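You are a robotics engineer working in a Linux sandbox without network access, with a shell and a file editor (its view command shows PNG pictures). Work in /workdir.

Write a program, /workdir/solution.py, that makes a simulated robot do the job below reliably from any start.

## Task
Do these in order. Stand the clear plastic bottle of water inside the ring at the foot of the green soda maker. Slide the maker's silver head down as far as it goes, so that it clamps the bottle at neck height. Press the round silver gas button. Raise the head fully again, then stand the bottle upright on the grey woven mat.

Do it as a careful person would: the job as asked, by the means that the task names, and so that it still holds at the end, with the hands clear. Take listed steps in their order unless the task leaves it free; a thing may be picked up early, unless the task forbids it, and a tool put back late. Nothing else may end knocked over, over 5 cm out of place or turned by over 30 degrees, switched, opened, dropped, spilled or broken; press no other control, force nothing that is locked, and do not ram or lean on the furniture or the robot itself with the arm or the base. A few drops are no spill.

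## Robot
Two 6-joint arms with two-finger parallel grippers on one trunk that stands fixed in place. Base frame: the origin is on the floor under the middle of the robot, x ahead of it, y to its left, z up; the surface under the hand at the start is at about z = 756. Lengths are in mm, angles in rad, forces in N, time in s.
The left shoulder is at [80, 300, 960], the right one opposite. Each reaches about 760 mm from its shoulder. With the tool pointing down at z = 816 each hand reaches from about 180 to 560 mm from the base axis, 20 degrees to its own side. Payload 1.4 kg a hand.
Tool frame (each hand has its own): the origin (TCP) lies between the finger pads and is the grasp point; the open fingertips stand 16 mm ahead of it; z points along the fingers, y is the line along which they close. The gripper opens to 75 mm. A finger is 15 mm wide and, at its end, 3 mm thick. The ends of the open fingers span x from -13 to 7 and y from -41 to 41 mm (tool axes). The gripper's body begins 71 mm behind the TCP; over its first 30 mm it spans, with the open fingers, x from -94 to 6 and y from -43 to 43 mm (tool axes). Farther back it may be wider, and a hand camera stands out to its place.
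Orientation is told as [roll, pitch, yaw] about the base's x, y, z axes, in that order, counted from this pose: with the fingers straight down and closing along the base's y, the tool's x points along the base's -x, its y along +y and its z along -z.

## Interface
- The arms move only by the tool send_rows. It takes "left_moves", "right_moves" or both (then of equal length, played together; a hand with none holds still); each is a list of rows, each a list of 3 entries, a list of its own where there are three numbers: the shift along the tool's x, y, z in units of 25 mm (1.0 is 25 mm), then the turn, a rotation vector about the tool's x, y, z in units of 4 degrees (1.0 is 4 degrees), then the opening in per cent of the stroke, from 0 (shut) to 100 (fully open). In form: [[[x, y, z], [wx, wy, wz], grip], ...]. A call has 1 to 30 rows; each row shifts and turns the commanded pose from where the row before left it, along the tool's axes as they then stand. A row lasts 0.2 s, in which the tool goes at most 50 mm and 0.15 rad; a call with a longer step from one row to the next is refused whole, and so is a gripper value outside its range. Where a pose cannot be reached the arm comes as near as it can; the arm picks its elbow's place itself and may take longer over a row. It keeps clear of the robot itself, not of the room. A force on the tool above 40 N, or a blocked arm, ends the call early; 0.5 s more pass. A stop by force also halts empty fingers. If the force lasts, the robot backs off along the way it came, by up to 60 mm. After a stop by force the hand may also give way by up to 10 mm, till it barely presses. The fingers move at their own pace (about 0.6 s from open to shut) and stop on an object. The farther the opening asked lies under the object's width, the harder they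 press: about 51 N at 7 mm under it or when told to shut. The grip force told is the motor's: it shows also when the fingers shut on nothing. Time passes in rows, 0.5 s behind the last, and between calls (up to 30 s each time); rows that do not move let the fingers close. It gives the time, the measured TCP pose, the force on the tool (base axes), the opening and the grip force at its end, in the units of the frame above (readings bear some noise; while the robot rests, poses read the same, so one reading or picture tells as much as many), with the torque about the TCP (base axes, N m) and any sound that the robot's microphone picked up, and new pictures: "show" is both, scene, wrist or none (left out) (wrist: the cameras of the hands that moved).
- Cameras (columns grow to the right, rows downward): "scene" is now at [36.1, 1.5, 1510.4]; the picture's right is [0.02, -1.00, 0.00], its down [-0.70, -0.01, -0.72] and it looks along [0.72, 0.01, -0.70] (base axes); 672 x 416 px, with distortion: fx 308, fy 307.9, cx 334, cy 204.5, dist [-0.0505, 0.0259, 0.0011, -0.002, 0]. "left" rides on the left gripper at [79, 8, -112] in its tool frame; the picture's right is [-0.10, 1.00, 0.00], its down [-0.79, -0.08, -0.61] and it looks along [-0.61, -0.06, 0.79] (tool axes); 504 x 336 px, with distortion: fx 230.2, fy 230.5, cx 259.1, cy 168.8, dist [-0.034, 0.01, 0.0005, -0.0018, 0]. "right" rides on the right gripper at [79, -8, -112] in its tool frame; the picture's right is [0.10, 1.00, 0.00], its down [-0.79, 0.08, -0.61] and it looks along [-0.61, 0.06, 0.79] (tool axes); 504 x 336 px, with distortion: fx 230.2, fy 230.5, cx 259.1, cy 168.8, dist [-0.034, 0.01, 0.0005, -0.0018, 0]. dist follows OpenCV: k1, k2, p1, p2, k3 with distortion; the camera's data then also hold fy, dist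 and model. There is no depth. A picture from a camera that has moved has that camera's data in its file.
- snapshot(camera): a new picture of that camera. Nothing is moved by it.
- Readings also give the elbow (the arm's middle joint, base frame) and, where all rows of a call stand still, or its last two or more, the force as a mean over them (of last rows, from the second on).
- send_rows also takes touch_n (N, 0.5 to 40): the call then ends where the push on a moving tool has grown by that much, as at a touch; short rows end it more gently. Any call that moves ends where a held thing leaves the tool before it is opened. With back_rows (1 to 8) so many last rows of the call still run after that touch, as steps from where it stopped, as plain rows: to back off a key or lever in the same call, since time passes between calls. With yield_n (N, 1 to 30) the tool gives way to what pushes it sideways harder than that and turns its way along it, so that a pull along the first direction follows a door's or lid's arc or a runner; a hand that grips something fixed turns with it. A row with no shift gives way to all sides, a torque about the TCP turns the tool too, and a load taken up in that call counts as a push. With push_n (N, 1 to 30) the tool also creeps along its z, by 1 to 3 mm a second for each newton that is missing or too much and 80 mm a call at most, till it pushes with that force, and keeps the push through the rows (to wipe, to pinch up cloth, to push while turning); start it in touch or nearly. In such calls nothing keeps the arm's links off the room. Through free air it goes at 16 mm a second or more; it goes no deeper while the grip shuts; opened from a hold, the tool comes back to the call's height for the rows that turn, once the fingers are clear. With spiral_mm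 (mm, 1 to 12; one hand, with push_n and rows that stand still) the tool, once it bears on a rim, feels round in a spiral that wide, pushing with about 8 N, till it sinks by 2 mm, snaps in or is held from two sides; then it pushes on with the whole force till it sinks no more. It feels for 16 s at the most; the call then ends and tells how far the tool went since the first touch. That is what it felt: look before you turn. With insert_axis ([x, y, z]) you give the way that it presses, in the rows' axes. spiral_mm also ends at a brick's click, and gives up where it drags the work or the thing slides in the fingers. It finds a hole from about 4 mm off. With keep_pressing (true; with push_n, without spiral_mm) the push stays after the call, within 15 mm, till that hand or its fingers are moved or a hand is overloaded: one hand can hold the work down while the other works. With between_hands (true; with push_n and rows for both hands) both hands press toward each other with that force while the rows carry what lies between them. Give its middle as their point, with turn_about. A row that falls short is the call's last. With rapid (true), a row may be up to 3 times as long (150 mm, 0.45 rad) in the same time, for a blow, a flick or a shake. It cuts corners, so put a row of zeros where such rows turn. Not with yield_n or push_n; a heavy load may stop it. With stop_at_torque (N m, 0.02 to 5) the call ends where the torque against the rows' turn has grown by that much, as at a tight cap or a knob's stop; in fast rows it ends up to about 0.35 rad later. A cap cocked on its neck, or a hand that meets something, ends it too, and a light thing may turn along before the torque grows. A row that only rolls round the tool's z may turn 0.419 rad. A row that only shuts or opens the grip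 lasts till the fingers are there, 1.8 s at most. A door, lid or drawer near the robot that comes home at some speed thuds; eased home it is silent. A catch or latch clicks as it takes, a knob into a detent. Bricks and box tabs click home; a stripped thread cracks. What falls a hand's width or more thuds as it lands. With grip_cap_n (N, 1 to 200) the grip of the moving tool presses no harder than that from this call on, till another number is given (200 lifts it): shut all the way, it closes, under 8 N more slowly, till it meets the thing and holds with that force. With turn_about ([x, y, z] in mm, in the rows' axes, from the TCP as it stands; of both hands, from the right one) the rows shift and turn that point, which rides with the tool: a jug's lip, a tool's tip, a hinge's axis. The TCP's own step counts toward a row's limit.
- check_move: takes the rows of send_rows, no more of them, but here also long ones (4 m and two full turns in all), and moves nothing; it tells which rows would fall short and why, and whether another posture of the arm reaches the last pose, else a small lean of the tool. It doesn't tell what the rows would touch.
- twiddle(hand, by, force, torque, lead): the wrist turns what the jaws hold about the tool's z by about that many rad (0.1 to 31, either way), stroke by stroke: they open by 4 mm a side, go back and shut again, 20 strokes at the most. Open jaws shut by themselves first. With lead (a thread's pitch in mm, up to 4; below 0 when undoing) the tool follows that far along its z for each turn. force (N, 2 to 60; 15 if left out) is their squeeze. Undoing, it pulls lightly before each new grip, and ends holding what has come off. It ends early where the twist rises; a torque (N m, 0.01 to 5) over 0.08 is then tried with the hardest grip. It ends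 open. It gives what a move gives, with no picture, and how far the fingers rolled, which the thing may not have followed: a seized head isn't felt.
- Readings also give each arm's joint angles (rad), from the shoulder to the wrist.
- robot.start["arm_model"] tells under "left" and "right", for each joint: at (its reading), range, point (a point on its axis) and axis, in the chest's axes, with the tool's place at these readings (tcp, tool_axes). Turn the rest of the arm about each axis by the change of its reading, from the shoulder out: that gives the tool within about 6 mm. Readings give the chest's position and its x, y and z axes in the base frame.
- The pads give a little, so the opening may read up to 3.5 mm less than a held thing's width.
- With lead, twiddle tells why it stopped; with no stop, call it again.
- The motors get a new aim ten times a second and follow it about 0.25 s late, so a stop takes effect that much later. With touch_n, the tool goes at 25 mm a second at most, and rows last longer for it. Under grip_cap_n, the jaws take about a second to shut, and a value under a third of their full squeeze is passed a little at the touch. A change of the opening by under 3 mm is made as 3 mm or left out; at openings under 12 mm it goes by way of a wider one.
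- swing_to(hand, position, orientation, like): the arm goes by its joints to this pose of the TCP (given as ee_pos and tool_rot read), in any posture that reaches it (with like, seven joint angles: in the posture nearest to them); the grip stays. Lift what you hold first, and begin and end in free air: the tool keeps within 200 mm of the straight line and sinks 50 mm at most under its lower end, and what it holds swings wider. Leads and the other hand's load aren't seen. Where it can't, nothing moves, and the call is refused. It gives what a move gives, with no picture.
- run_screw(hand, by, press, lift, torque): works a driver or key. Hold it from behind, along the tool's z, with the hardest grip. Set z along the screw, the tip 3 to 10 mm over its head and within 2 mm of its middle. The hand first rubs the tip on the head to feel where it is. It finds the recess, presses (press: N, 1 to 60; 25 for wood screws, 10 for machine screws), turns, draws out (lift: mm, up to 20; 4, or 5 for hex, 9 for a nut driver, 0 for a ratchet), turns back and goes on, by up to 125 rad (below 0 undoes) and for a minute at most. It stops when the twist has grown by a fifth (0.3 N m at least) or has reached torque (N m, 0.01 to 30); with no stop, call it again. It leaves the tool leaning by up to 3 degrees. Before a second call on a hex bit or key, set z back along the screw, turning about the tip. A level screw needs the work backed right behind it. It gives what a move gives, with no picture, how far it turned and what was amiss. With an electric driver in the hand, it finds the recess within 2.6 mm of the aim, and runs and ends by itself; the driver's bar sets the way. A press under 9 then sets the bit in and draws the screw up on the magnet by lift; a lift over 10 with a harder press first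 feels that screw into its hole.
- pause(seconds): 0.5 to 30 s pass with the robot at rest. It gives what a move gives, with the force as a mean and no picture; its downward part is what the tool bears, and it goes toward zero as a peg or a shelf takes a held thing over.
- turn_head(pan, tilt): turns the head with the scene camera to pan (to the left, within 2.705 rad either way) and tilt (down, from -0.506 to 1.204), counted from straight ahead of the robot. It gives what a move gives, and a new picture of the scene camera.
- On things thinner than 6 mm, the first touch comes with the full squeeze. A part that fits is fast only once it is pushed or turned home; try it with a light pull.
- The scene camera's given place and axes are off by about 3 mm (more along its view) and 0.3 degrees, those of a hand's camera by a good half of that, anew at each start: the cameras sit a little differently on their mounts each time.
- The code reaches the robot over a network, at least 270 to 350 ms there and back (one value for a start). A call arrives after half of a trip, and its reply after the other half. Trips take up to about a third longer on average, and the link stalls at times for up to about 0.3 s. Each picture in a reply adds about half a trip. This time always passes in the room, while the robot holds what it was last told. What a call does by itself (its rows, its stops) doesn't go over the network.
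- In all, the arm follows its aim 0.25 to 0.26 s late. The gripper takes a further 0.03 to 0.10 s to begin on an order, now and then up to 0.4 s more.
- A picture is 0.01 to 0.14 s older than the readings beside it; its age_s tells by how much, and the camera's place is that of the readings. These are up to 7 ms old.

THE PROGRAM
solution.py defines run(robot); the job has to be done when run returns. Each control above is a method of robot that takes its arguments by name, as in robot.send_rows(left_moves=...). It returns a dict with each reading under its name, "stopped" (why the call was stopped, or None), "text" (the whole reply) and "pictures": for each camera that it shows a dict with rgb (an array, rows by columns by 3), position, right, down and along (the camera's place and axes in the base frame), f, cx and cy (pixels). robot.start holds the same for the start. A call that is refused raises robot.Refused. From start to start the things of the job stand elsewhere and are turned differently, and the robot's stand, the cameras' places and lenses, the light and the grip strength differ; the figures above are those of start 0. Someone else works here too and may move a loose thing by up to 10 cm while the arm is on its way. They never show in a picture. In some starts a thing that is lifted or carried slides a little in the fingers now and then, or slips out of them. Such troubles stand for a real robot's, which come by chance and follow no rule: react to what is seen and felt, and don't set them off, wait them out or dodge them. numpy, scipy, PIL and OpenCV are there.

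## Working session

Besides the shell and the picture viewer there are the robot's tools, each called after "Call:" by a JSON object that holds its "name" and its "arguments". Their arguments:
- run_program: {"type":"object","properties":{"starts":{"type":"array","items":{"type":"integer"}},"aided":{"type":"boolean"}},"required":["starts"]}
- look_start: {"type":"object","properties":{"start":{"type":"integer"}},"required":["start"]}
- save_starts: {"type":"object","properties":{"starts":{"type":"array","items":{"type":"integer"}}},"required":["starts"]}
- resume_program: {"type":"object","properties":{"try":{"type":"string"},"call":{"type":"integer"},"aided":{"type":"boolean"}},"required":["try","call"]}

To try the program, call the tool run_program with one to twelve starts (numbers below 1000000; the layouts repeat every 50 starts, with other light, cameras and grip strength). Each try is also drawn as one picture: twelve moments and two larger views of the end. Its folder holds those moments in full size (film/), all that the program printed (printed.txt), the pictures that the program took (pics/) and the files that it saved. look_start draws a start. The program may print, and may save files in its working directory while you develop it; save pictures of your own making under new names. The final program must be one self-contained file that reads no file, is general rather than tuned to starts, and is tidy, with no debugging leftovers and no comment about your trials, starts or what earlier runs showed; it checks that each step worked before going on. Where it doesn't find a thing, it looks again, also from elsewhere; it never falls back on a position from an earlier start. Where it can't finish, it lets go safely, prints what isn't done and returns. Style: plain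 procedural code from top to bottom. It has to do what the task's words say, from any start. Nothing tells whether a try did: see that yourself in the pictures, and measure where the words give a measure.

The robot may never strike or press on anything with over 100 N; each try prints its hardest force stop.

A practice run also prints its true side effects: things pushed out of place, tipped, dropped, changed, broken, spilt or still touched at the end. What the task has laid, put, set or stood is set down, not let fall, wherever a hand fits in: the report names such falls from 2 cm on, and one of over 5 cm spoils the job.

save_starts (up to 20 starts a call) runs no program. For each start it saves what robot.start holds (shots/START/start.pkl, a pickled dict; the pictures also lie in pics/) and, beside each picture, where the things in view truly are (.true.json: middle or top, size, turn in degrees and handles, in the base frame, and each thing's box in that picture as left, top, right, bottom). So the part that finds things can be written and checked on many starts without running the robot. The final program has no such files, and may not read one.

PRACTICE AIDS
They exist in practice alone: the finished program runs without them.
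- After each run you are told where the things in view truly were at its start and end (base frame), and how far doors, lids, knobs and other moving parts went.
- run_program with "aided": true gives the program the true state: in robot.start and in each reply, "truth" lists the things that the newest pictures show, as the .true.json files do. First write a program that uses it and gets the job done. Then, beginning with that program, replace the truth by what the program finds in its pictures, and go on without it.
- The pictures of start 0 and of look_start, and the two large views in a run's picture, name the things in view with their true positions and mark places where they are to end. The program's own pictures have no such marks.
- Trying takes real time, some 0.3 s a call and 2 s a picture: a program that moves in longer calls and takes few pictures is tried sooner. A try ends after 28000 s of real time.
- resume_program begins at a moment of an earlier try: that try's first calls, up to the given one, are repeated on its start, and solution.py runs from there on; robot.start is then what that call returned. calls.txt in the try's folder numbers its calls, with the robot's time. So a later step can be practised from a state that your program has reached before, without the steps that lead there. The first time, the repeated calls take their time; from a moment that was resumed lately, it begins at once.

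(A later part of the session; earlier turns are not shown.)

Call:
{"name": "run_program", "arguments": {"starts": [3,53,54,55,59,60,62,63,64,65,66,68], "aided": true}}

```text
start 3: the program ran to its end; ended at 151 s after 68 calls; force stops 0; side effects: none; picture: runs/020_start3/film.png
truly, at the start (base frame, mm): soda bottle middle [501.0, -236.0, 869.0], turned -40.0 degrees; soda maker bottle seat top [562.0, -20.0, 777.0], turned -90.0 degrees; soda maker head middle [575.0, -20.0, 1084.0], slid to 0.8 (shut 0.0, open 58.0); soda maker gas button middle [680.0, -20.0, 1151.0], slid to -0.0 (shut 0.0, open 3.0); woven table mat middle [555.0, 310.0, 758.0], its own corners [[715.0, 552.0, 758.0], [384.0, 538.0, 760.0], [401.0, 77.0, 758.0], [732.0, 91.0, 759.0]], 100% lying open; soda maker middle [615.0, -20.0, 952.0], turned -90.0 degrees
truly, at the end (base frame, mm): soda bottle middle [501.0, -237.0, 869.0], turned -40.0 degrees; soda maker bottle seat top [562.0, -22.0, 777.0], turned -89.0 degrees; soda maker head middle [575.0, -21.0, 1084.0], slid to 0.1 (shut 0.0, open 58.0); soda maker gas button middle [680.0, -20.0, 1151.0], slid to -0.0 (shut 0.0, open 3.0); woven table mat middle [555.0, 310.0, 758.0], its own corners [[715.0, 552.0, 758.0], [384.0, 538.0, 760.0], [401.0, 77.0, 758.0], [732.0, 91.0, 759.0]], 100% lying open; soda maker middle [615.0, -21.0, 952.0], turned -89.0 degrees
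truly, parts that move: soda maker head slides from 0 (shut) to 58 (open) mm: 0.8 at the start, -0 to 58 on the way, 0.1 at the end; soda maker gas button slides from 0 (shut) to 3 (open) mm: -0 at the start, -0 to -0 on the way, -0 at the end
Done: the water is fizzed and the bottle stands on the mat.

start 53: the program ran to its end; ended at 130 s after 59 calls; force stops 0; side effects: none; picture: runs/020_start53/film.png
truly, at the start (base frame, mm): soda bottle middle [501.0, -236.0, 869.0], turned -40.0 degrees; soda maker bottle seat top [562.0, -20.0, 777.0], turned -90.0 degrees; soda maker head middle [575.0, -20.0, 1084.0], slid to 0.8 (shut 0.0, open 58.0); soda maker gas button middle [680.0, -20.0, 1151.0], slid to -0.0 (shut 0.0, open 3.0); woven table mat middle [555.0, 310.0, 758.0], its own corners [[715.0, 552.0, 758.0], [384.0, 538.0, 760.0], [401.0, 77.0, 758.0], [732.0, 91.0, 759.0]], 100% lying open; soda maker middle [615.0, -20.0, 952.0], turned -90.0 degrees
truly, at the end (base frame, mm): soda bottle middle [500.0, -237.0, 869.0], turned -40.0 degrees; soda maker bottle seat top [562.0, -21.0, 777.0], turned -90.0 degrees; soda maker head middle [575.0, -21.0, 1084.0], slid to 0.7 (shut 0.0, open 58.0); soda maker gas button middle [680.0, -20.0, 1151.0], slid to -0.0 (shut 0.0, open 3.0); woven table mat middle [555.0, 310.0, 758.0], its own corners [[715.0, 552.0, 758.0], [384.0, 538.0, 760.0], [401.0, 77.0, 758.0], [732.0, 91.0, 759.0]], 100% lying open; soda maker middle [615.0, -20.0, 952.0], turned -90.0 degrees
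truly, parts that move: soda maker head slides from 0 (shut) to 58 (open) mm: 0.8 at the start, 0 to 58 on the way, 0.7 at the end; soda maker gas button slides from 0 (shut) to 3 (open) mm: -0 at the start, -0 to -0 on the way, -0 at the end
Done: the water is fizzed and the bottle stands on the mat.

start 54: the program ran to its end; ended at 135 s after 65 calls; force stops 0; side effects: soda bottle tipped; spilled 23 ml or g; something was spilt; picture: runs/020_start54/film.png
truly, at the start (base frame, mm): soda bottle middle [451.0, -257.0, 869.0], turned -144.0 degrees; soda maker bottle seat top [512.0, -120.0, 777.0], turned -90.0 degrees; soda maker head middle [525.0, -120.0, 1084.0], slid to 0.8 (shut 0.0, open 58.0); soda maker gas button middle [630.0, -120.0, 1151.0], slid to -0.0 (shut 0.0, open 3.0); woven table mat middle [505.0, 210.0, 758.0], its own corners [[665.0, 452.0, 758.0], [334.0, 438.0, 760.0], [351.0, -23.0, 758.0], [682.0, -9.0, 759.0]], 100% lying open; soda maker middle [565.0, -120.0, 952.0], turned -90.0 degrees
truly, at the end (base frame, mm): soda bottle middle [523.0, -164.0, 818.0], turned -149.0 degrees; soda maker bottle seat top [506.0, -100.0, 777.0], turned -97.0 degrees; soda maker head middle [519.0, -101.0, 1084.0], slid to 0.4 (shut 0.0, open 58.0); soda maker gas button middle [623.0, -115.0, 1151.0], slid to -0.0 (shut 0.0, open 3.0); woven table mat middle [505.0, 210.0, 758.0], its own corners [[665.0, 452.0, 758.0], [334.0, 438.0, 760.0], [351.0, -23.0, 758.0], [682.0, -9.0, 759.0]], 100% lying open; soda maker middle [559.0, -106.0, 952.0], turned -97.0 degrees
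truly, parts that move: soda maker head slides from 0 (shut) to 58 (open) mm: 0.8 at the start, 0 to 58 on the way, 0.4 at the end; soda maker gas button slides from 0 (shut) to 3 (open) mm: -0 at the start, -0 to -0 on the way, -0 at the end
Done: the water is fizzed and the bottle stands on the mat.

start 55: the program ran to its end; ended at 148 s after 65 calls; force stops 0; side effects: none; picture: runs/020_start55/film.png
truly, at the start (base frame, mm): soda bottle middle [376.0, -157.0, 869.0], turned 177.0 degrees; soda maker bottle seat top [512.0, -70.0, 777.0], turned -90.0 degrees; soda maker head middle [525.0, -70.0, 1084.0], slid to 0.8 (shut 0.0, open 58.0); soda maker gas button middle [630.0, -70.0, 1151.0], slid to -0.0 (shut 0.0, open 3.0); woven table mat middle [505.0, 260.0, 758.0], its own corners [[665.0, 502.0, 758.0], [334.0, 488.0, 760.0], [351.0, 27.0, 758.0], [682.0, 41.0, 759.0]], 100% lying open; soda maker middle [565.0, -70.0, 952.0], turned -90.0 degrees
truly, at the end (base frame, mm): soda bottle middle [376.0, -157.0, 869.0], turned 177.0 degrees; soda maker bottle seat top [511.0, -70.0, 777.0], turned -90.0 degrees; soda maker head middle [524.0, -70.0, 1084.0], slid to 0.1 (shut 0.0, open 58.0); soda maker gas button middle [629.0, -70.0, 1151.0], slid to -0.0 (shut 0.0, open 3.0); woven table mat middle [505.0, 260.0, 758.0], its own corners [[665.0, 502.0, 758.0], [334.0, 488.0, 760.0], [351.0, 27.0, 758.0], [682.0, 41.0, 759.0]], 100% lying open; soda maker middle [564.0, -70.0, 952.0], turned -90.0 degrees
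truly, parts that move: soda maker head slides from 0 (shut) to 58 (open) mm: 0.8 at the start, 0 to 58 on the way, 0.1 at the end; soda maker gas button slides from 0 (shut) to 3 (open) mm: -0 at the start, -0 to -0 on the way, -0 at the end
Done: the water is fizzed and the bottle stands on the mat.

start 59: the program ran to its end; ended at 153 s after 71 calls; force stops 0; side effects: soda bottle tipped; spilled 275 ml or g; something was spilt; picture: runs/020_start59/film.png
truly, at the start (base frame, mm): soda bottle middle [450.0, -309.0, 869.0], turned 179.0 degrees; soda maker bottle seat top [562.0, -70.0, 777.0], turned -90.0 degrees; soda maker head middle [575.0, -70.0, 1084.0], slid to 0.8 (shut 0.0, open 58.0); soda maker gas button middle [680.0, -70.0, 1151.0], slid to -0.0 (shut 0.0, open 3.0); woven table mat middle [555.0, 260.0, 758.0], its own corners [[715.0, 502.0, 758.0], [384.0, 488.0, 760.0], [401.0, 27.0, 758.0], [732.0, 41.0, 759.0]], 100% lying open
truly, at the end (base frame, mm): soda bottle middle [540.0, -193.0, 798.0], turned 148.0 degrees; soda maker bottle seat top [556.0, -45.0, 777.0], turned -100.0 degrees; soda maker head middle [569.0, -47.0, 1084.0], slid to 0.8 (shut 0.0, open 58.0); soda maker gas button middle [673.0, -65.0, 1151.0], slid to -0.0 (shut 0.0, open 3.0); woven table mat middle [555.0, 260.0, 758.0], its own corners [[715.0, 502.0, 758.0], [384.0, 488.0, 760.0], [401.0, 27.0, 758.0], [732.0, 41.0, 759.0]], 100% lying open
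truly, parts that move: soda maker head slides from 0 (shut) to 58 (open) mm: 0.8 at the start, 0 to 58 on the way, 0.8 at the end; soda maker gas button slides from 0 (shut) to 3 (open) mm: -0 at the start, -0 to -0 on the way, -0 at the end
Trouble, trying to raise the head: the soda maker is not in sight
Trouble, trying to raise the head: the soda maker is not in sight
Not done: raise the head

start 60: the program ran to its end; ended at 167 s after 78 calls; force stops 0; side effects: none; picture: runs/020_start60/film.png
truly, at the start (base frame, mm): soda bottle middle [465.0, -213.0, 869.0], turned 12.0 degrees; soda maker bottle seat top [512.0, -20.0, 777.0], turned -90.0 degrees; soda maker head middle [525.0, -20.0, 1084.0], slid to 0.8 (shut 0.0, open 58.0); soda maker gas button middle [630.0, -20.0, 1151.0], slid to -0.0 (shut 0.0, open 3.0); woven table mat middle [505.0, 310.0, 758.0], its own corners [[665.0, 552.0, 758.0], [334.0, 538.0, 760.0], [351.0, 77.0, 758.0], [682.0, 91.0, 759.0]], 100% lying open; soda maker middle [565.0, -20.0, 952.0], turned -90.0 degrees
truly, at the end (base frame, mm): soda bottle middle [458.0, -217.0, 869.0], turned 11.0 degrees; soda maker bottle seat top [511.0, -17.0, 777.0], turned -91.0 degrees; soda maker head middle [524.0, -17.0, 1081.0], slid to 3.0 (shut 0.0, open 58.0); soda maker gas button middle [629.0, -19.0, 1151.0], slid to -0.0 (shut 0.0, open 3.0); woven table mat middle [505.0, 310.0, 758.0], its own corners [[665.0, 552.0, 758.0], [334.0, 538.0, 760.0], [351.0, 77.0, 758.0], [682.0, 91.0, 759.0]], 100% lying open; soda maker middle [564.0, -18.0, 952.0], turned -91.0 degrees
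truly, parts that move: soda maker head slides from 0 (shut) to 58 (open) mm: 0.8 at the start, 0.8 to 58 on the way, 3 at the end; soda maker gas button slides from 0 (shut) to 3 (open) mm: -0 at the start, -0 to -0 on the way, -0 at the end
Trouble, trying to raise the head: stopped in row 11 (right hand): the arm was blocked (hand on something outside); the commanded pose is now the measured one
Done: the water is fizzed and the bottle stands on the mat.

start 62: the program ran to its end; ended at 147 s after 66 calls; force stops 0; side effects: none; picture: runs/020_start62/film.png
truly, at the start (base frame, mm): soda bottle middle [488.0, -217.0, 869.0], turned -88.0 degrees; soda maker bottle seat top [562.0, -70.0, 777.0], turned -90.0 degrees; soda maker head middle [575.0, -70.0, 1084.0], slid to 0.8 (shut 0.0, open 58.0); soda maker gas button middle [680.0, -70.0, 1151.0], slid to -0.0 (shut 0.0, open 3.0); woven table mat middle [555.0, 260.0, 758.0], its own corners [[715.0, 502.0, 758.0], [384.0, 488.0, 760.0], [401.0, 27.0, 758.0], [732.0, 41.0, 759.0]], 100% lying open; soda maker middle [615.0, -70.0, 952.0], turned -90.0 degrees
truly, at the end (base frame, mm): soda bottle middle [488.0, -217.0, 869.0], turned -88.0 degrees; soda maker bottle seat top [562.0, -71.0, 777.0], turned -90.0 degrees; soda maker head middle [575.0, -71.0, 1084.0], slid to 0.5 (shut 0.0, open 58.0); soda maker gas button middle [680.0, -70.0, 1151.0], slid to -0.0 (shut 0.0, open 3.0); woven table mat middle [555.0, 260.0, 758.0], its own corners [[715.0, 502.0, 758.0], [384.0, 488.0, 760.0], [401.0, 27.0, 758.0], [732.0, 41.0, 759.0]], 100% lying open; soda maker middle [615.0, -71.0, 952.0], turned -90.0 degrees
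truly, parts that move: soda maker head slides from 0 (shut) to 58 (open) mm: 0.8 at the start, 0 to 58 on the way, 0.5 at the end; soda maker gas button slides from 0 (shut) to 3 (open) mm: -0 at the start, -0 to -0 on the way, -0 at the end
Done: the water is fizzed and the bottle stands on the mat.

start 63: the program ran to its end; ended at 155 s after 66 calls; force stops 0; side effects: none; picture: runs/020_start63/film.png
truly, at the start (base frame, mm): soda bottle middle [402.0, -261.0, 869.0], turned -151.0 degrees; soda maker bottle seat top [512.0, -70.0, 777.0], turned -90.0 degrees; soda maker head middle [525.0, -70.0, 1084.0], slid to 0.8 (shut 0.0, open 58.0); soda maker gas button middle [630.0, -70.0, 1151.0], slid to -0.0 (shut 0.0, open 3.0); woven table mat middle [505.0, 260.0, 758.0], its own corners [[665.0, 502.0, 758.0], [334.0, 488.0, 760.0], [351.0, 27.0, 758.0], [682.0, 41.0, 759.0]], 100% lying open; soda maker middle [565.0, -70.0, 952.0], turned -90.0 degrees
truly, at the end (base frame, mm): soda bottle middle [402.0, -261.0, 869.0], turned -150.0 degrees; soda maker bottle seat top [512.0, -70.0, 777.0], turned -90.0 degrees; soda maker head middle [525.0, -70.0, 1084.0], slid to 0.1 (shut 0.0, open 58.0); soda maker gas button middle [630.0, -70.0, 1151.0], slid to -0.0 (shut 0.0, open 3.0); woven table mat middle [505.0, 260.0, 758.0], its own corners [[665.0, 502.0, 758.0], [334.0, 488.0, 760.0], [351.0, 27.0, 758.0], [682.0, 41.0, 759.0]], 100% lying open; soda maker middle [565.0, -70.0, 952.0], turned -90.0 degrees
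truly, parts that move: soda maker head slides from 0 (shut) to 58 (open) mm: 0.8 at the start, 0 to 58 on the way, 0.1 at the end; soda maker gas button slides from 0 (shut) to 3 (open) mm: -0 at the start, -0 to -0 on the way, -0 at the end
Done: the water is fizzed and the bottle stands on the mat.

start 64: the program ran to its end; ended at 121 s after 57 calls; force stops 0; side effects: none; picture: runs/020_start64/film.png
truly, at the start (base frame, mm): soda bottle middle [386.0, -156.0, 869.0], turned 139.0 degrees; soda maker bottle seat top [512.0, -20.0, 777.0], turned -90.0 degrees; soda maker head middle [525.0, -20.0, 1084.0], slid to 0.8 (shut 0.0, open 58.0); soda maker gas button middle [630.0, -20.0, 1151.0], slid to -0.0 (shut 0.0, open 3.0); woven table mat middle [505.0, 310.0, 758.0], its own corners [[665.0, 552.0, 758.0], [334.0, 538.0, 760.0], [351.0, 77.0, 758.0], [682.0, 91.0, 759.0]], 100% lying open; soda maker middle [565.0, -20.0, 952.0], turned -90.0 degrees
truly, at the end (base frame, mm): soda bottle middle [386.0, -156.0, 869.0], turned 139.0 degrees; soda maker bottle seat top [512.0, -20.0, 777.0], turned -90.0 degrees; soda maker head middle [525.0, -20.0, 1084.0], slid to 0.1 (shut 0.0, open 58.0); soda maker gas button middle [630.0, -20.0, 1151.0], slid to -0.0 (shut 0.0, open 3.0); woven table mat middle [505.0, 310.0, 758.0], its own corners [[665.0, 552.0, 758.0], [334.0, 538.0, 760.0], [351.0, 77.0, 758.0], [682.0, 91.0, 759.0]], 100% lying open; soda maker middle [565.0, -20.0, 952.0], turned -90.0 degrees
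truly, parts that move: soda maker head slides from 0 (shut) to 58 (open) mm: 0.8 at the start, 0 to 58 on the way, 0.1 at the end; soda maker gas button slides from 0 (shut) to 3 (open) mm: -0 at the start, -0 to -0 on the way, -0 at the end
Done: the water is fizzed and the bottle stands on the mat.

start 65: the program ran to its end; ended at 134 s after 62 calls; force stops 0; side effects: none; picture: runs/020_start65/film.png
truly, at the start (base frame, mm): soda bottle middle [429.0, -175.0, 869.0], turned -13.0 degrees; soda maker bottle seat top [562.0, -70.0, 777.0], turned -90.0 degrees; soda maker head middle [575.0, -70.0, 1084.0], slid to 0.8 (shut 0.0, open 58.0); soda maker gas button middle [680.0, -70.0, 1151.0], slid to -0.0 (shut 0.0, open 3.0); woven table mat middle [555.0, 260.0, 758.0], its own corners [[715.0, 502.0, 758.0], [384.0, 488.0, 760.0], [401.0, 27.0, 758.0], [732.0, 41.0, 759.0]], 100% lying open; soda maker middle [615.0, -70.0, 952.0], turned -90.0 degrees
truly, at the end (base frame, mm): soda bottle middle [429.0, -175.0, 869.0], turned -13.0 degrees; soda maker bottle seat top [562.0, -70.0, 777.0], turned -90.0 degrees; soda maker head middle [575.0, -70.0, 1084.0], slid to 0.1 (shut 0.0, open 58.0); soda maker gas button middle [680.0, -70.0, 1151.0], slid to -0.0 (shut 0.0, open 3.0); woven table mat middle [555.0, 260.0, 758.0], its own corners [[715.0, 502.0, 758.0], [384.0, 488.0, 760.0], [401.0, 27.0, 758.0], [732.0, 41.0, 759.0]], 100% lying open; soda maker middle [615.0, -70.0, 952.0], turned -90.0 degrees
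truly, parts that move: soda maker head slides from 0 (shut) to 58 (open) mm: 0.8 at the start, 0 to 58 on the way, 0.1 at the end; soda maker gas button slides from 0 (shut) to 3 (open) mm: -0 at the start, -0 to -0 on the way, -0 at the end
Done: the water is fizzed and the bottle stands on the mat.

start 66: the program ran to its end; ended at 115 s after 55 calls; force stops 0; side effects: none; picture: runs/020_start66/film.png
truly, at the start (base frame, mm): soda bottle middle [422.0, -209.0, 869.0], turned -1.0 degrees; soda maker bottle seat top [562.0, -70.0, 777.0], turned -90.0 degrees; soda maker head middle [575.0, -70.0, 1084.0], slid to 0.8 (shut 0.0, open 58.0); soda maker gas button middle [680.0, -70.0, 1151.0], slid to -0.0 (shut 0.0, open 3.0); woven table mat middle [555.0, 260.0, 758.0], its own corners [[715.0, 502.0, 758.0], [384.0, 488.0, 760.0], [401.0, 27.0, 758.0], [732.0, 41.0, 759.0]], 100% lying open; soda maker middle [615.0, -70.0, 952.0], turned -90.0 degrees
truly, at the end (base frame, mm): soda bottle middle [422.0, -209.0, 869.0], turned -1.0 degrees; soda maker bottle seat top [562.0, -70.0, 777.0], turned -90.0 degrees; soda maker head middle [575.0, -70.0, 1084.0], slid to 0.2 (shut 0.0, open 58.0); soda maker gas button middle [680.0, -70.0, 1151.0], slid to -0.0 (shut 0.0, open 3.0); woven table mat middle [555.0, 260.0, 758.0], its own corners [[715.0, 502.0, 758.0], [384.0, 488.0, 760.0], [401.0, 27.0, 758.0], [732.0, 41.0, 759.0]], 100% lying open; soda maker middle [615.0, -70.0, 952.0], turned -90.0 degrees
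truly, parts that move: soda maker head slides from 0 (shut) to 58 (open) mm: 0.8 at the start, 0 to 58 on the way, 0.2 at the end; soda maker gas button slides from 0 (shut) to 3 (open) mm: -0 at the start, -0 to -0 on the way, -0 at the end
Done: the water is fizzed and the bottle stands on the mat.

start 68: the program ran to its end; ended at 120 s after 57 calls; force stops 0; side effects: none; picture: runs/020_start68/film.png
truly, at the start (base frame, mm): soda bottle middle [491.0, -302.0, 869.0], turned -129.0 degrees; soda maker bottle seat top [562.0, -70.0, 777.0], turned -90.0 degrees; soda maker head middle [575.0, -70.0, 1084.0], slid to 0.8 (shut 0.0, open 58.0); soda maker gas button middle [680.0, -70.0, 1151.0], slid to -0.0 (shut 0.0, open 3.0); woven table mat middle [555.0, 260.0, 758.0], its own corners [[715.0, 502.0, 758.0], [384.0, 488.0, 760.0], [401.0, 27.0, 758.0], [732.0, 41.0, 759.0]], 100% lying open; soda maker middle [615.0, -70.0, 952.0], turned -90.0 degrees
truly, at the end (base frame, mm): soda bottle middle [491.0, -302.0, 869.0], turned -128.0 degrees; soda maker bottle seat top [562.0, -70.0, 777.0], turned -90.0 degrees; soda maker head middle [575.0, -70.0, 1084.0], slid to 0.3 (shut 0.0, open 58.0); soda maker gas button middle [680.0, -70.0, 1151.0], slid to -0.0 (shut 0.0, open 3.0); woven table mat middle [555.0, 260.0, 758.0], its own corners [[715.0, 502.0, 758.0], [384.0, 488.0, 760.0], [401.0, 27.0, 758.0], [732.0, 41.0, 759.0]], 100% lying open; soda maker middle [615.0, -70.0, 952.0], turned -90.0 degrees
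truly, parts that move: soda maker head slides from 0 (shut) to 58 (open) mm: 0.8 at the start, 0 to 58 on the way, 0.3 at the end; soda maker gas button slides from 0 (shut) to 3 (open) mm: -0 at the start, -0 to -0 on the way, -0 at the end
Done: the water is fizzed and the bottle stands on the mat.
```

```bash
cd /workdir; for s in 3 54 55 59 60 62 63; do echo == $s; python dev/rl.py 20 $s push,maker,plan,sight,trouble | sed 's/stopped in row \([0-9]*\) (\([a-z]*\).*hp/BLOCK\1\2 hp/; s/stop=None//; s/clicked=False//; s/array//g' | cut -c1-170 | sed 's/push R//'; done
```

```text
== 3
10 17s maker maker=[568.3 -19.6]/0.4/0 score=0.53 drop=-0.08 |TRUE [562.0, -20.0, 777.0] 0.0 0.8
10 17s plan R [ 329. -576. 1302.] cost=0.10 rest=[np.float64(60.0), np.float64(12.0)]
13 24s sight R [ 487. -115. 1117.] sh [10. -1. -9.] tn [-0.   3.6 -0.8] score=0.52 bscore=0
18 36s  [ 580.  -19. 1118.] force=12 gone=-2.47   hp=[] hf=[]
19 40s  [ 580.  -20. 1118.] force=15 gone=-2.47   hp=[] hf=[]
20 43s  [ 577.  -20. 1119.] force=18 gone=-2.57   hp=[] hf=[]
21 46s  [ 578.  -18. 1118.] force=21 gone=-2.07   hp=[] hf=[]
22 50s  [ 578.  -21. 1078.] force=24 gone=37.53 clicked=True  hp=[] hf=[]
26 56s maker maker=[568.4 -19.5]/0.4/57 score=0.50 drop=57.28 |TRUE [562.0, -20.0, 777.0] 0.0 58.0
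27 56s maker maker=[568.4 -19.6]/0.5/57 score=0.54 drop=57.28 |TRUE [562.0, -20.0, 777.0] 0.0 58.0
27 56s plan R [ 523. -114. 1142.] cost=4.78 rest=[np.float64(60.0), np.float64(-5.0), ([ 602.,  -45., 1027.])]
27 56s plan L [ 327.  576. 1302.] cost=0.00 rest=[np.float64(-54.53814523125131), 35.0]
32 68s sight L [ 472.   82. 1132.] sh [-1. 12.  6.] tn [-0.5 -1.4 -1.9] score=0.44 bscore=0
38 81s sight L [571.  78. 827.] sh [-2.  4.  7.] tn [ 1.5 -1.1  1. ] score=0.42 bscore=0
45 96s sight R [ 554. -141. 1032.] sh [18. -0. -4.] tn [ 0.9  3.2 -0.9] score=0.55 bscore=0
47 99s sight R [ 569. -102. 1027.] sh [18. -1. -4.] tn [ 0.5  3.3 -1.2] score=0.54 bscore=0
52 109s  [ 603.  -45. 1046.] force=18 gone=4.28   hp=[([610.3,  30.7, 793. ])] hf=[([-4.4,  1. ,  2.8])]
53 113s  [ 603.  -46. 1047.] force=21 gone=4.78   hp=[([610.3,  30.8, 793. ])] hf=[([-3.8,  1.3,  5. ])]
54 116s  [ 603.  -46. 1047.] force=24 gone=4.68   hp=[([610.6,  31.3, 793.3])] hf=[([-5.1, -0.1,  3.1])]
55 121s  [ 603.  -46. 1047.] force=27 gone=4.88   hp=[([610.3,  30.4, 792.9])] hf=[([0.3, 0. , 4.2])]
56 123s  [ 604.  -47. 1057.] force=30 gone=15.08  stop=BLOCK10right hp=[([608.8,  28.5, 794.7])] hf=[([0. , 0.4, 1.2])]
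57 126s  [ 603.  -48. 1071.] force=33 gone=28.78  stop=BLOCK9right hp=[([604.8,  29.4, 792.7])] hf=[([-3. ,  0.1,  1.2])]
58 128s  [ 602.  -48. 1082.] force=36 gone=40.38  stop=BLOCK9right hp=[([601.5,  29.9, 792.5])] hf=[([-7.5,  3.1,  3.9])]
59 131s  [ 601.  -47. 1090.] force=36 gone=47.98  stop=BLOCK9right hp=[([599.2,  29.7, 792.2])] hf=[([-3.4,  1.1,  1.9])]
60 134s  [ 601.  -50. 1104.] force=36 gone=61.58 clicked=True stop=BLOCK9right hp=[([598.1,  30.7, 791.7])] hf=[([-4.8,  0.6,  2.4])]
68 150s maker maker=[568.5 -20.8]/0.8/0 score=0.50 drop=-0.47 |TRUE [562.0, -22.0, 777.0] 1.0 0.1
== 54
10 17s maker maker=[ 513.  -114.7]/0.3/0 score=0.56 drop=0.18 |TRUE [512.0, -120.0, 777.0] 0.0 0.8
10 17s plan R [ 326. -575. 1301.] cost=0.00 rest=[np.float64(60.0), np.float64(12.0)]
13 24s sight R [ 412. -204. 1139.] sh [-13.   5.  17.] tn [-2.3 -4.   1.1] score=0.37 bscore=0
15 27s sight R [ 418. -212. 1118.] sh [-18.   2.  14.] tn [-0.9 -4.6  1.5] score=0.43 bscore=0
20 38s  [ 525. -115. 1117.] force=12 gone=-0.84   hp=[] hf=[]
21 42s  [ 525. -115. 1117.] force=15 gone=-0.74   hp=[] hf=[]
22 45s  [ 518. -115. 1085.] force=18 gone=31.16 clicked=True  hp=[] hf=[]
26 50s maker maker=[ 513.1 -114.5]/0.2/57 score=0.53 drop=56.87 |TRUE [512.0, -120.0, 777.0] 0.0 58.0
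27 50s maker maker=[ 513.  -114.9]/0.4/57 score=0.55 drop=57.17 |TRUE [512.0, -120.0, 777.0] 0.0 58.0
27 50s plan R [ 470. -209. 1144.] cost=2.54 rest=[np.float64(55.0), np.float64(-3.0), ([ 546., -141., 1027.])]
27 50s plan L [ 328.  577. 1301.] cost=0.00 rest=[np.float64(-54.57367882576019), 35.0]
32 63s sight L [ 427.  -16. 1117.] sh [  7.   6. -10.] tn [ 3.   1.4 -0.2] score=0.49 bscore=0
38 76s sight L [511.  -7. 832.] sh [ 3. 11. -4.] tn [2.8 2.3 0.5] score=0.45 bscore=0
45 92s sight R [ 473. -231. 1047.] sh [-29.   4.   5.] tn [-2.6 -5.2  0.5] score=0.51 bscore=0
47 94s sight R [ 484. -234. 1048.] sh [-29.   3.   5.] tn [-2.5 -5.1  0.6] score=0.52 bscore=0
49 96s sight R [ 514. -198. 1053.] sh [-27.   2.   6.] tn [-2.2 -5.3  0.7] score=0.51 bscore=0
54 106s  [ 547. -141. 1040.] force=18 gone=-2.52   hp=[([556.7, -63.7, 793.7])] hf=[([ 1.6, -0.6,  2.3])]
55 110s  [ 547. -141. 1048.] force=21 gone=5.78   hp=[([556.5, -63.8, 793.5])] hf=[([-0.7,  0.7,  3.3])]
56 114s  [ 546. -143. 1076.] force=24 gone=33.88   hp=[([556.2, -63.5, 793.4])] hf=[([-0.3, -0.5,  2.1])]
57 118s  [ 547. -142. 1088.] force=24 gone=46.38 clicked=True  hp=[([555.6, -65.2, 793.2])] hf=[([-5.9,  3.3,  4.2])]
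65 134s maker maker=[506.9 -94.7]/-6.8/0 score=0.38 drop=0.24 |TRUE [506.0, -100.0, 777.0] -7.0 0.4
== 55
10 17s maker maker=[514.  -72.3]/-0.1/0 score=0.57 drop=-0.11 |TRUE [512.0, -70.0, 777.0] 0.0 0.8
10 17s plan R [ 328. -576. 1301.] cost=0.00 rest=[np.float64(60.0), np.float64(12.0)]
13 24s sight R [ 408. -170. 1140.] sh [-15.  -5.  16.] tn [ 1.9 -2.9 -0.1] score=0.44 bscore=0
15 27s sight R [ 423. -160. 1120.] sh [-14.  -1.  16.] tn [ 1.7 -3.1 -1.4] score=0.46 bscore=0
20 38s  [ 528.  -73. 1118.] force=12 gone=-2.23   hp=[] hf=[]
21 42s  [ 527.  -73. 1118.] force=15 gone=-2.13   hp=[] hf=[]
22 45s  [ 525.  -73. 1118.] force=18 gone=-1.93   hp=[] hf=[]
23 49s  [ 527.  -73. 1118.] force=21 gone=-2.03   hp=[] hf=[]
24 52s  [ 520.  -76. 1086.] force=24 gone=29.57 clicked=True  hp=[] hf=[]
28 58s maker maker=[514.  -72.6]/0.0/57 score=0.54 drop=57.03 |TRUE [512.0, -70.0, 777.0] 0.0 58.0
29 58s maker maker=[514.  -72.6]/0.0/57 score=0.56 drop=57.05 |TRUE [512.0, -70.0, 777.0] 0.0 58.0
29 58s plan R [ 469. -167. 1146.] cost=2.76 rest=[np.float64(60.0), np.float64(-5.0), ([ 547.,  -99., 1027.])]
29 58s plan L [ 328.  576. 1302.] cost=0.00 rest=[np.float64(-54.962430644238225), 35.0]
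34 71s sight L [ 427.   28. 1120.] sh [ 4.  6. -8.] tn [ 1.8  4.4 -1.1] score=0.47 bscore=0
40 84s sight L [520.  33. 827.] sh [ 6.  6. -8.] tn [0.7 3.9 0.2] score=0.45 bscore=0
46 99s sight R [ 482. -203. 1022.] sh [-22.  -8.  10.] tn [ 0.2 -3.1 -0.8] score=0.53 bscore=0
48 101s sight R [ 516. -155. 1030.] sh [-20.  -9.  12.] tn [ 0.5 -3.  -0.8] score=0.52 bscore=0
52 110s  [ 548.  -99. 1043.] force=18 gone=0.82   hp=[([557.3, -19.6, 790.7])] hf=[([ 2. , -1.1,  0.7])]
53 114s  [ 547.  -98. 1043.] force=21 gone=0.32   hp=[([555.8, -21.5, 790.7])] hf=[([1.5, 0.1, 2.6])]
54 118s  [ 547. -100. 1043.] force=24 gone=0.32   hp=[([556.3, -20.6, 790.7])] hf=[([-1.1,  0.2,  2.5])]
55 122s  [ 546.  -98. 1046.] force=27 gone=3.32   hp=[([555.7, -21.3, 790.3])] hf=[([-5. ,  3.2,  3.2])]
56 126s  [ 546.  -99. 1071.] force=30 gone=28.42   hp=[([555.3, -21.1, 790.2])] hf=[([-3.3,  0.7,  3.2])]
57 131s  [ 545. -101. 1098.] force=30 gone=55.62 clicked=True  hp=[([555.1, -21.4, 791. ])] hf=[([ 2.2, -0.6, -1.5])]
65 148s maker maker=[513.7 -72.6]/-0.2/0 score=0.54 drop=-1.02 |TRUE [511.0, -70.0, 777.0] 0.0 0.1
== 59
10 17s maker maker=[573.4 -69.2]/0.9/0 score=0.59 drop=0.16 |TRUE [562.0, -70.0, 777.0] 0.0 0.8
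10 17s plan R [ 330. -576. 1301.] cost=0.00 rest=[np.float64(61.0), np.float64(12.0)]
13 24s sight R [ 493. -159. 1125.] sh [ 9.  3. -4.] tn [-0.1  0.8 -0.7] score=0.45 bscore=0
18 35s  [ 585.  -70. 1115.] force=12 gone=0.38   hp=[] hf=[]
19 38s  [ 584.  -67. 1115.] force=15 gone=0.48   hp=[] hf=[]
20 41s  [ 583.  -67. 1112.] force=18 gone=3.48   hp=[] hf=[]
21 45s  [ 580.  -70. 1078.] force=21 gone=37.78 clicked=True  hp=[] hf=[]
25 50s maker maker=[574.  -69.1]/0.9/58 score=0.56 drop=57.70 |TRUE [562.0, -70.0, 777.0] 0.0 58.0
26 50s maker maker=[574.1 -69.2]/0.9/58 score=0.58 drop=57.75 |TRUE [562.0, -70.0, 777.0] 0.0 58.0
26 50s plan R [ 532. -166. 1143.] cost=4.14 rest=[np.float64(61.0), np.float64(-5.0), ([ 608.,  -95., 1026.])]
26 50s plan L [ 327.  576. 1302.] cost=0.00 rest=[np.float64(-54.09543133057343), 35.0]
31 63s sight L [ 469.   31. 1130.] sh [-12.  11.   3.] tn [-2.1 -8.5 -2.2] score=0.48 bscore=0
37 76s sight L [584.  33. 839.] sh [-4.  5. 17.] tn [ 0.1 -4.7 -0.8] score=0.47 bscore=0
39 78s sight L [574.  37. 831.] sh [-6.  5. 21.] tn [ 0.9 -2.9 -1.8] score=0.47 bscore=0
46 93s sight R [ 552. -191. 1067.] sh [10.  4.  4.] tn [ 0.6 -0.1 -1.4] score=0.55 bscore=0
48 95s sight R [ 577. -154. 1065.] sh [11.  3.  4.] tn [ 0.7 -0.3 -1.6] score=0.48 bscore=0
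53 105s  [ 607.  -93. 1048.] force=18 gone=6.37   hp=[([618.4, -18.6, 795.9])] hf=[([-1.7,  0.6,  1.9])]
54 109s  [ 607.  -93. 1048.] force=21 gone=6.77   hp=[([618.5, -18.7, 795.6])] hf=[([-1.9,  0.9,  3.8])]
55 112s  [ 607.  -94. 1048.] force=24 gone=6.87   hp=[([618.9, -18.7, 795.4])] hf=[([-5.8,  1.8,  4.3])]
56 116s  [ 608.  -93. 1051.] force=27 gone=9.97   hp=[([619.7, -19.2, 796.1])] hf=[([ 6.5, -1.9, -0.1])]
57 121s  [ 609.  -94. 1073.] force=30 gone=31.57   hp=[([619.7, -19.4, 795.9])] hf=[([ 5.7, -1.2,  0.9])]
58 125s  [ 604.  -95. 1095.] force=30 gone=53.07 clicked=True  hp=[([619.8, -20. , 795.5])] hf=[([ 1. , -0.3,  1.8])]
66 142s trouble text=the soda maker is not in sight
71 153s trouble text=the soda maker is not in sight
== 60
10 18s maker maker=[509.3 -16.9]/0.4/4 score=0.48 drop=3.54 |TRUE [512.0, -20.0, 777.0] 0.0 0.8
10 18s plan L [ 330.  578. 1302.] cost=0.00 rest=[np.float64(-60.0), np.float64(12.0)]
13 25s sight L [ 413.   84. 1114.] sh [ -3.   8. -11.] tn [ 1.7 -2.8 -1.7] score=0.43 bscore=0
18 37s push L [ 514.  -15. 1078.] force=12 gone=34.68   hp=[] hf=[]
19 41s push L [ 517.  -15. 1055.] force=12 gone=57.38 clicked=True  hp=[] hf=[]
23 46s maker maker=[504.5 -17. ]/0.2/54 score=0.45 drop=53.82 |TRUE [512.0, -20.0, 777.0] 0.0 58.0
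24 46s maker maker=[508.7 -17.2]/0.4/58 score=0.49 drop=58.30 |TRUE [512.0, -20.0, 777.0] 0.0 58.0
24 46s plan L [ 464.   77. 1145.] cost=4.66 rest=[np.float64(-65.0), np.float64(-3.0), ([ 542.,    9., 1026.])]
24 46s plan R [ 326. -576. 1302.] cost=0.00 rest=[np.float64(55.39151801255169), 35.0]
29 58s sight R [ 388. -118. 1122.] sh [-29.  -6.  -2.] tn [ 2.8 -5.4  0.1] score=0.32 bscore=0
31 61s sight R [ 430. -101. 1133.] sh [-17.   3.  11.] tn [-1.  -3.9 -0.2] score=0.39 bscore=0
35 73s trouble text=stopped in row 11 (right hand): the arm was blocked (hand on something outside); the comma
40 82s maker maker=[508.6 -17.2]/0.4/58 score=0.48 drop=59.10 |TRUE [512.0, -20.0, 777.0] 0.0 58.0
40 82s plan R [ 311. -575. 1311.] cost=4.04 rest=[np.float64(60.0), np.float64(-3.0), ([ 542.,  -43., 1026.])]
43 89s sight R [ 415. -114. 1124.] sh [-19.   0.  11.] tn [-1.2 -3.7 -0.5] score=0.39 bscore=0
43 89s plan L [ 326.  585. 1291.] cost=0.00 rest=[np.float64(-54.61246808513061), 35.0]
49 104s sight L [506.  92. 833.] sh [-9. 10. -0.] tn [ 2.2 -0.6 -2.3] score=0.43 bscore=0
51 106s sight L [510.  92. 822.] sh [-8. 11.  0.] tn [ 2.5 -0.6 -2.4] score=0.44 bscore=0
58 122s sight R [ 483. -135. 1052.] sh [-23.   5.   5.] tn [-0.7 -4.9 -1.9] score=0.59 bscore=0
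60 124s sight R [ 513. -102. 1048.] sh [-22.   3.   5.] tn [-0.5 -4.8 -2.1] score=0.52 bscore=0
67 138s  [ 543.  -43. 1040.] force=18 gone=-0.83   hp=[([553.1,  34.7, 792.3])] hf=[([-3.3,  0.9,  3.6])]
68 142s  [ 543.  -43. 1041.] force=21 gone=0.17   hp=[([552.2,  33.5, 791.9])] hf=[([-0.9,  1.1,  5.7])]
69 145s  [ 542.  -44. 1057.] force=24 gone=15.67   hp=[([552.5,  34. , 792.3])] hf=[([0.8, 0.5, 0.9])]
70 149s  [ 543.  -45. 1069.] force=24 gone=27.87 clicked=True  hp=[([551.9,  33.4, 792.3])] hf=[([ 2.6, -0.2,  2.1])]
78 166s maker maker=[508.7 -14.4]/-0.4/6 score=0.45 drop=5.77 |TRUE [511.0, -17.0, 777.0] -1.0 3.0
== 62
10 17s maker maker=[563.7 -68.3]/0.6/0 score=0.59 drop=0.33 |TRUE [562.0, -70.0, 777.0] 0.0 0.8
10 17s plan R [ 329. -576. 1301.] cost=0.00 rest=[np.float64(61.0), np.float64(12.0)]
13 24s sight R [ 473. -172. 1119.] sh [  0. -10.  -7.] tn [0.5 1.4 1.3] score=0.43 bscore=0
18 36s  [ 575.  -67. 1116.] force=12 gone=-0.44   hp=[] hf=[]
19 39s  [ 575.  -67. 1115.] force=15 gone=0.26   hp=[] hf=[]
20 42s  [ 575.  -66. 1116.] force=18 gone=-0.04   hp=[] hf=[]
21 46s  [ 571.  -67. 1075.] force=21 gone=40.96 clicked=True  hp=[] hf=[]
25 51s maker maker=[563.8 -68.3]/0.5/58 score=0.57 drop=57.63 |TRUE [562.0, -70.0, 777.0] 0.0 58.0
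26 51s maker maker=[563.6 -68.2]/0.5/57 score=0.59 drop=57.37 |TRUE [562.0, -70.0, 777.0] 0.0 58.0
26 51s plan R [ 521. -163. 1145.] cost=4.29 rest=[np.float64(61.0), np.float64(-5.0), ([ 597.,  -94., 1027.])]
26 51s plan L [ 327.  576. 1303.] cost=0.00 rest=[np.float64(-54.49655307596796), 35.0]
31 63s sight L [ 460.   28. 1134.] sh [-11.   5.   9.] tn [-0.9 -1.2 -1.3] score=0.51 bscore=0
37 76s sight L [567.  43. 834.] sh [-12.  11.  17.] tn [ 0.2 -0.1  0.6] score=0.50 bscore=0
44 92s sight R [ 544. -181. 1030.] sh [ 3. -2. -3.] tn [ 1.4  2.4 -1.3] score=0.46 bscore=0
46 94s sight R [ 565. -151. 1028.] sh [ 5. -3. -3.] tn [ 1.2  2.4 -1.2] score=0.46 bscore=0
52 105s  [ 599.  -94. 1042.] force=18 gone=0.47   hp=[([607.3, -18.5, 796.2])] hf=[([-9.3,  4.4,  5.6])]
53 109s  [ 599.  -94. 1042.] force=21 gone=0.67   hp=[([607.8, -18.3, 796.5])] hf=[([ 2.6, -0.2,  3. ])]
54 112s  [ 599.  -94. 1043.] force=24 gone=0.87   hp=[([607.6, -18.1, 796.4])] hf=[([-4.6,  2.5,  4.2])]
55 117s  [ 599.  -95. 1044.] force=27 gone=1.77   hp=[([607.9, -17.6, 795.8])] hf=[([-6.3,  2.7,  4.5])]
56 121s  [ 596.  -94. 1060.] force=30 gone=18.47   hp=[([607.9, -18.4, 796.2])] hf=[([-4.2,  2. ,  3.1])]
57 125s  [ 596.  -92. 1081.] force=30 gone=39.57   hp=[([608.1, -18.4, 796. ])] hf=[([-5.2,  2. ,  3.3])]
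58 130s  [ 598.  -92. 1095.] force=30 gone=53.17 clicked=True  hp=[([608.1, -18.7, 795.8])] hf=[([-1.3,  1.1,  3.7])]
66 146s maker maker=[563.8 -68.7]/0.6/0 score=0.58 drop=0.16 |TRUE [562.0, -71.0, 777.0] 0.0 0.5
== 63
10 18s maker maker=[513.8 -72.9]/0.7/0 score=0.52 drop=-0.02 |TRUE [512.0, -70.0, 777.0] 0.0 0.8
10 18s plan R [ 328. -574. 1304.] cost=0.00 rest=[np.float64(61.0), np.float64(12.0)]
13 25s sight R [ 417. -176. 1120.] sh [-6. -8. -2.] tn [ 1.4  2.  -0.8] score=0.46 bscore=0
18 37s  [ 525.  -72. 1115.] force=12 gone=0.59   hp=[] hf=[]
19 40s  [ 524.  -71. 1115.] force=15 gone=0.69   hp=[] hf=[]
20 44s  [ 525.  -72. 1115.] force=18 gone=0.79   hp=[] hf=[]
21 48s  [ 520.  -75. 1083.] force=21 gone=32.59   hp=[] hf=[]
22 52s  [ 520.  -74. 1060.] force=21 gone=56.09 clicked=True  hp=[] hf=[]
26 57s maker maker=[514.  -72.8]/0.7/57 score=0.49 drop=57.04 |TRUE [512.0, -70.0, 777.0] 0.0 58.0
27 57s maker maker=[514.1 -73. ]/0.7/57 score=0.51 drop=56.99 |TRUE [512.0, -70.0, 777.0] 0.0 58.0
27 57s plan R [ 471. -168. 1145.] cost=2.74 rest=[np.float64(66.0), np.float64(-5.0), ([ 547.,  -99., 1027.])]
27 57s plan L [ 329.  577. 1302.] cost=0.00 rest=[np.float64(-54.27303370352979), 35.0]
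32 70s sight L [ 426.   27. 1119.] sh [ 3.  9. -8.] tn [ 2.7  1.7 -3.3] score=0.51 bscore=0
38 83s sight L [516.  30. 833.] sh [-0.  7. -0.] tn [ 1.5  1.9 -1. ] score=0.46 bscore=0
45 99s sight R [ 506. -198. 1032.] sh [-1. -6.  3.] tn [ 1.2  1.7 -0.4] score=0.51 bscore=0
47 102s sight R [ 521. -160. 1029.] sh [-1. -5.  3.] tn [ 1.1  1.8 -0.8] score=0.53 bscore=0
52 112s  [ 548.  -99. 1044.] force=18 gone=1.05   hp=[([557. , -22.8, 794.9])] hf=[([-4.7,  1.6,  5.4])]
53 116s  [ 548.  -98. 1044.] force=21 gone=1.05   hp=[([557.7, -22. , 795.2])] hf=[([-1.4,  1.1,  4. ])]
54 120s  [ 548.  -99. 1044.] force=24 gone=1.25   hp=[([557.4, -22.2, 795.1])] hf=[([-3.3,  1.7,  3.4])]
55 124s  [ 548.  -98. 1044.] force=27 gone=1.75   hp=[([556.8, -23.1, 795.2])] hf=[([-3.1,  1.5,  2.8])]
56 128s  [ 547.  -98. 1060.] force=30 gone=17.65   hp=[([557.1, -22.2, 795.1])] hf=[([-1.9,  0.9,  2.6])]
57 133s  [ 546.  -99. 1081.] force=30 gone=38.15   hp=[([557.2, -22. , 795.2])] hf=[([ 0. , -0.1,  2.4])]
58 137s  [ 547.  -98. 1096.] force=30 gone=53.45 clicked=True  hp=[([556.9, -21.8, 794.8])] hf=[([-3.7,  2.6,  4.6])]
66 154s maker maker=[513.8 -73.5]/0.9/0 score=0.50 drop=-0.47 |TRUE [512.0, -70.0, 777.0] 0.0 0.1
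```

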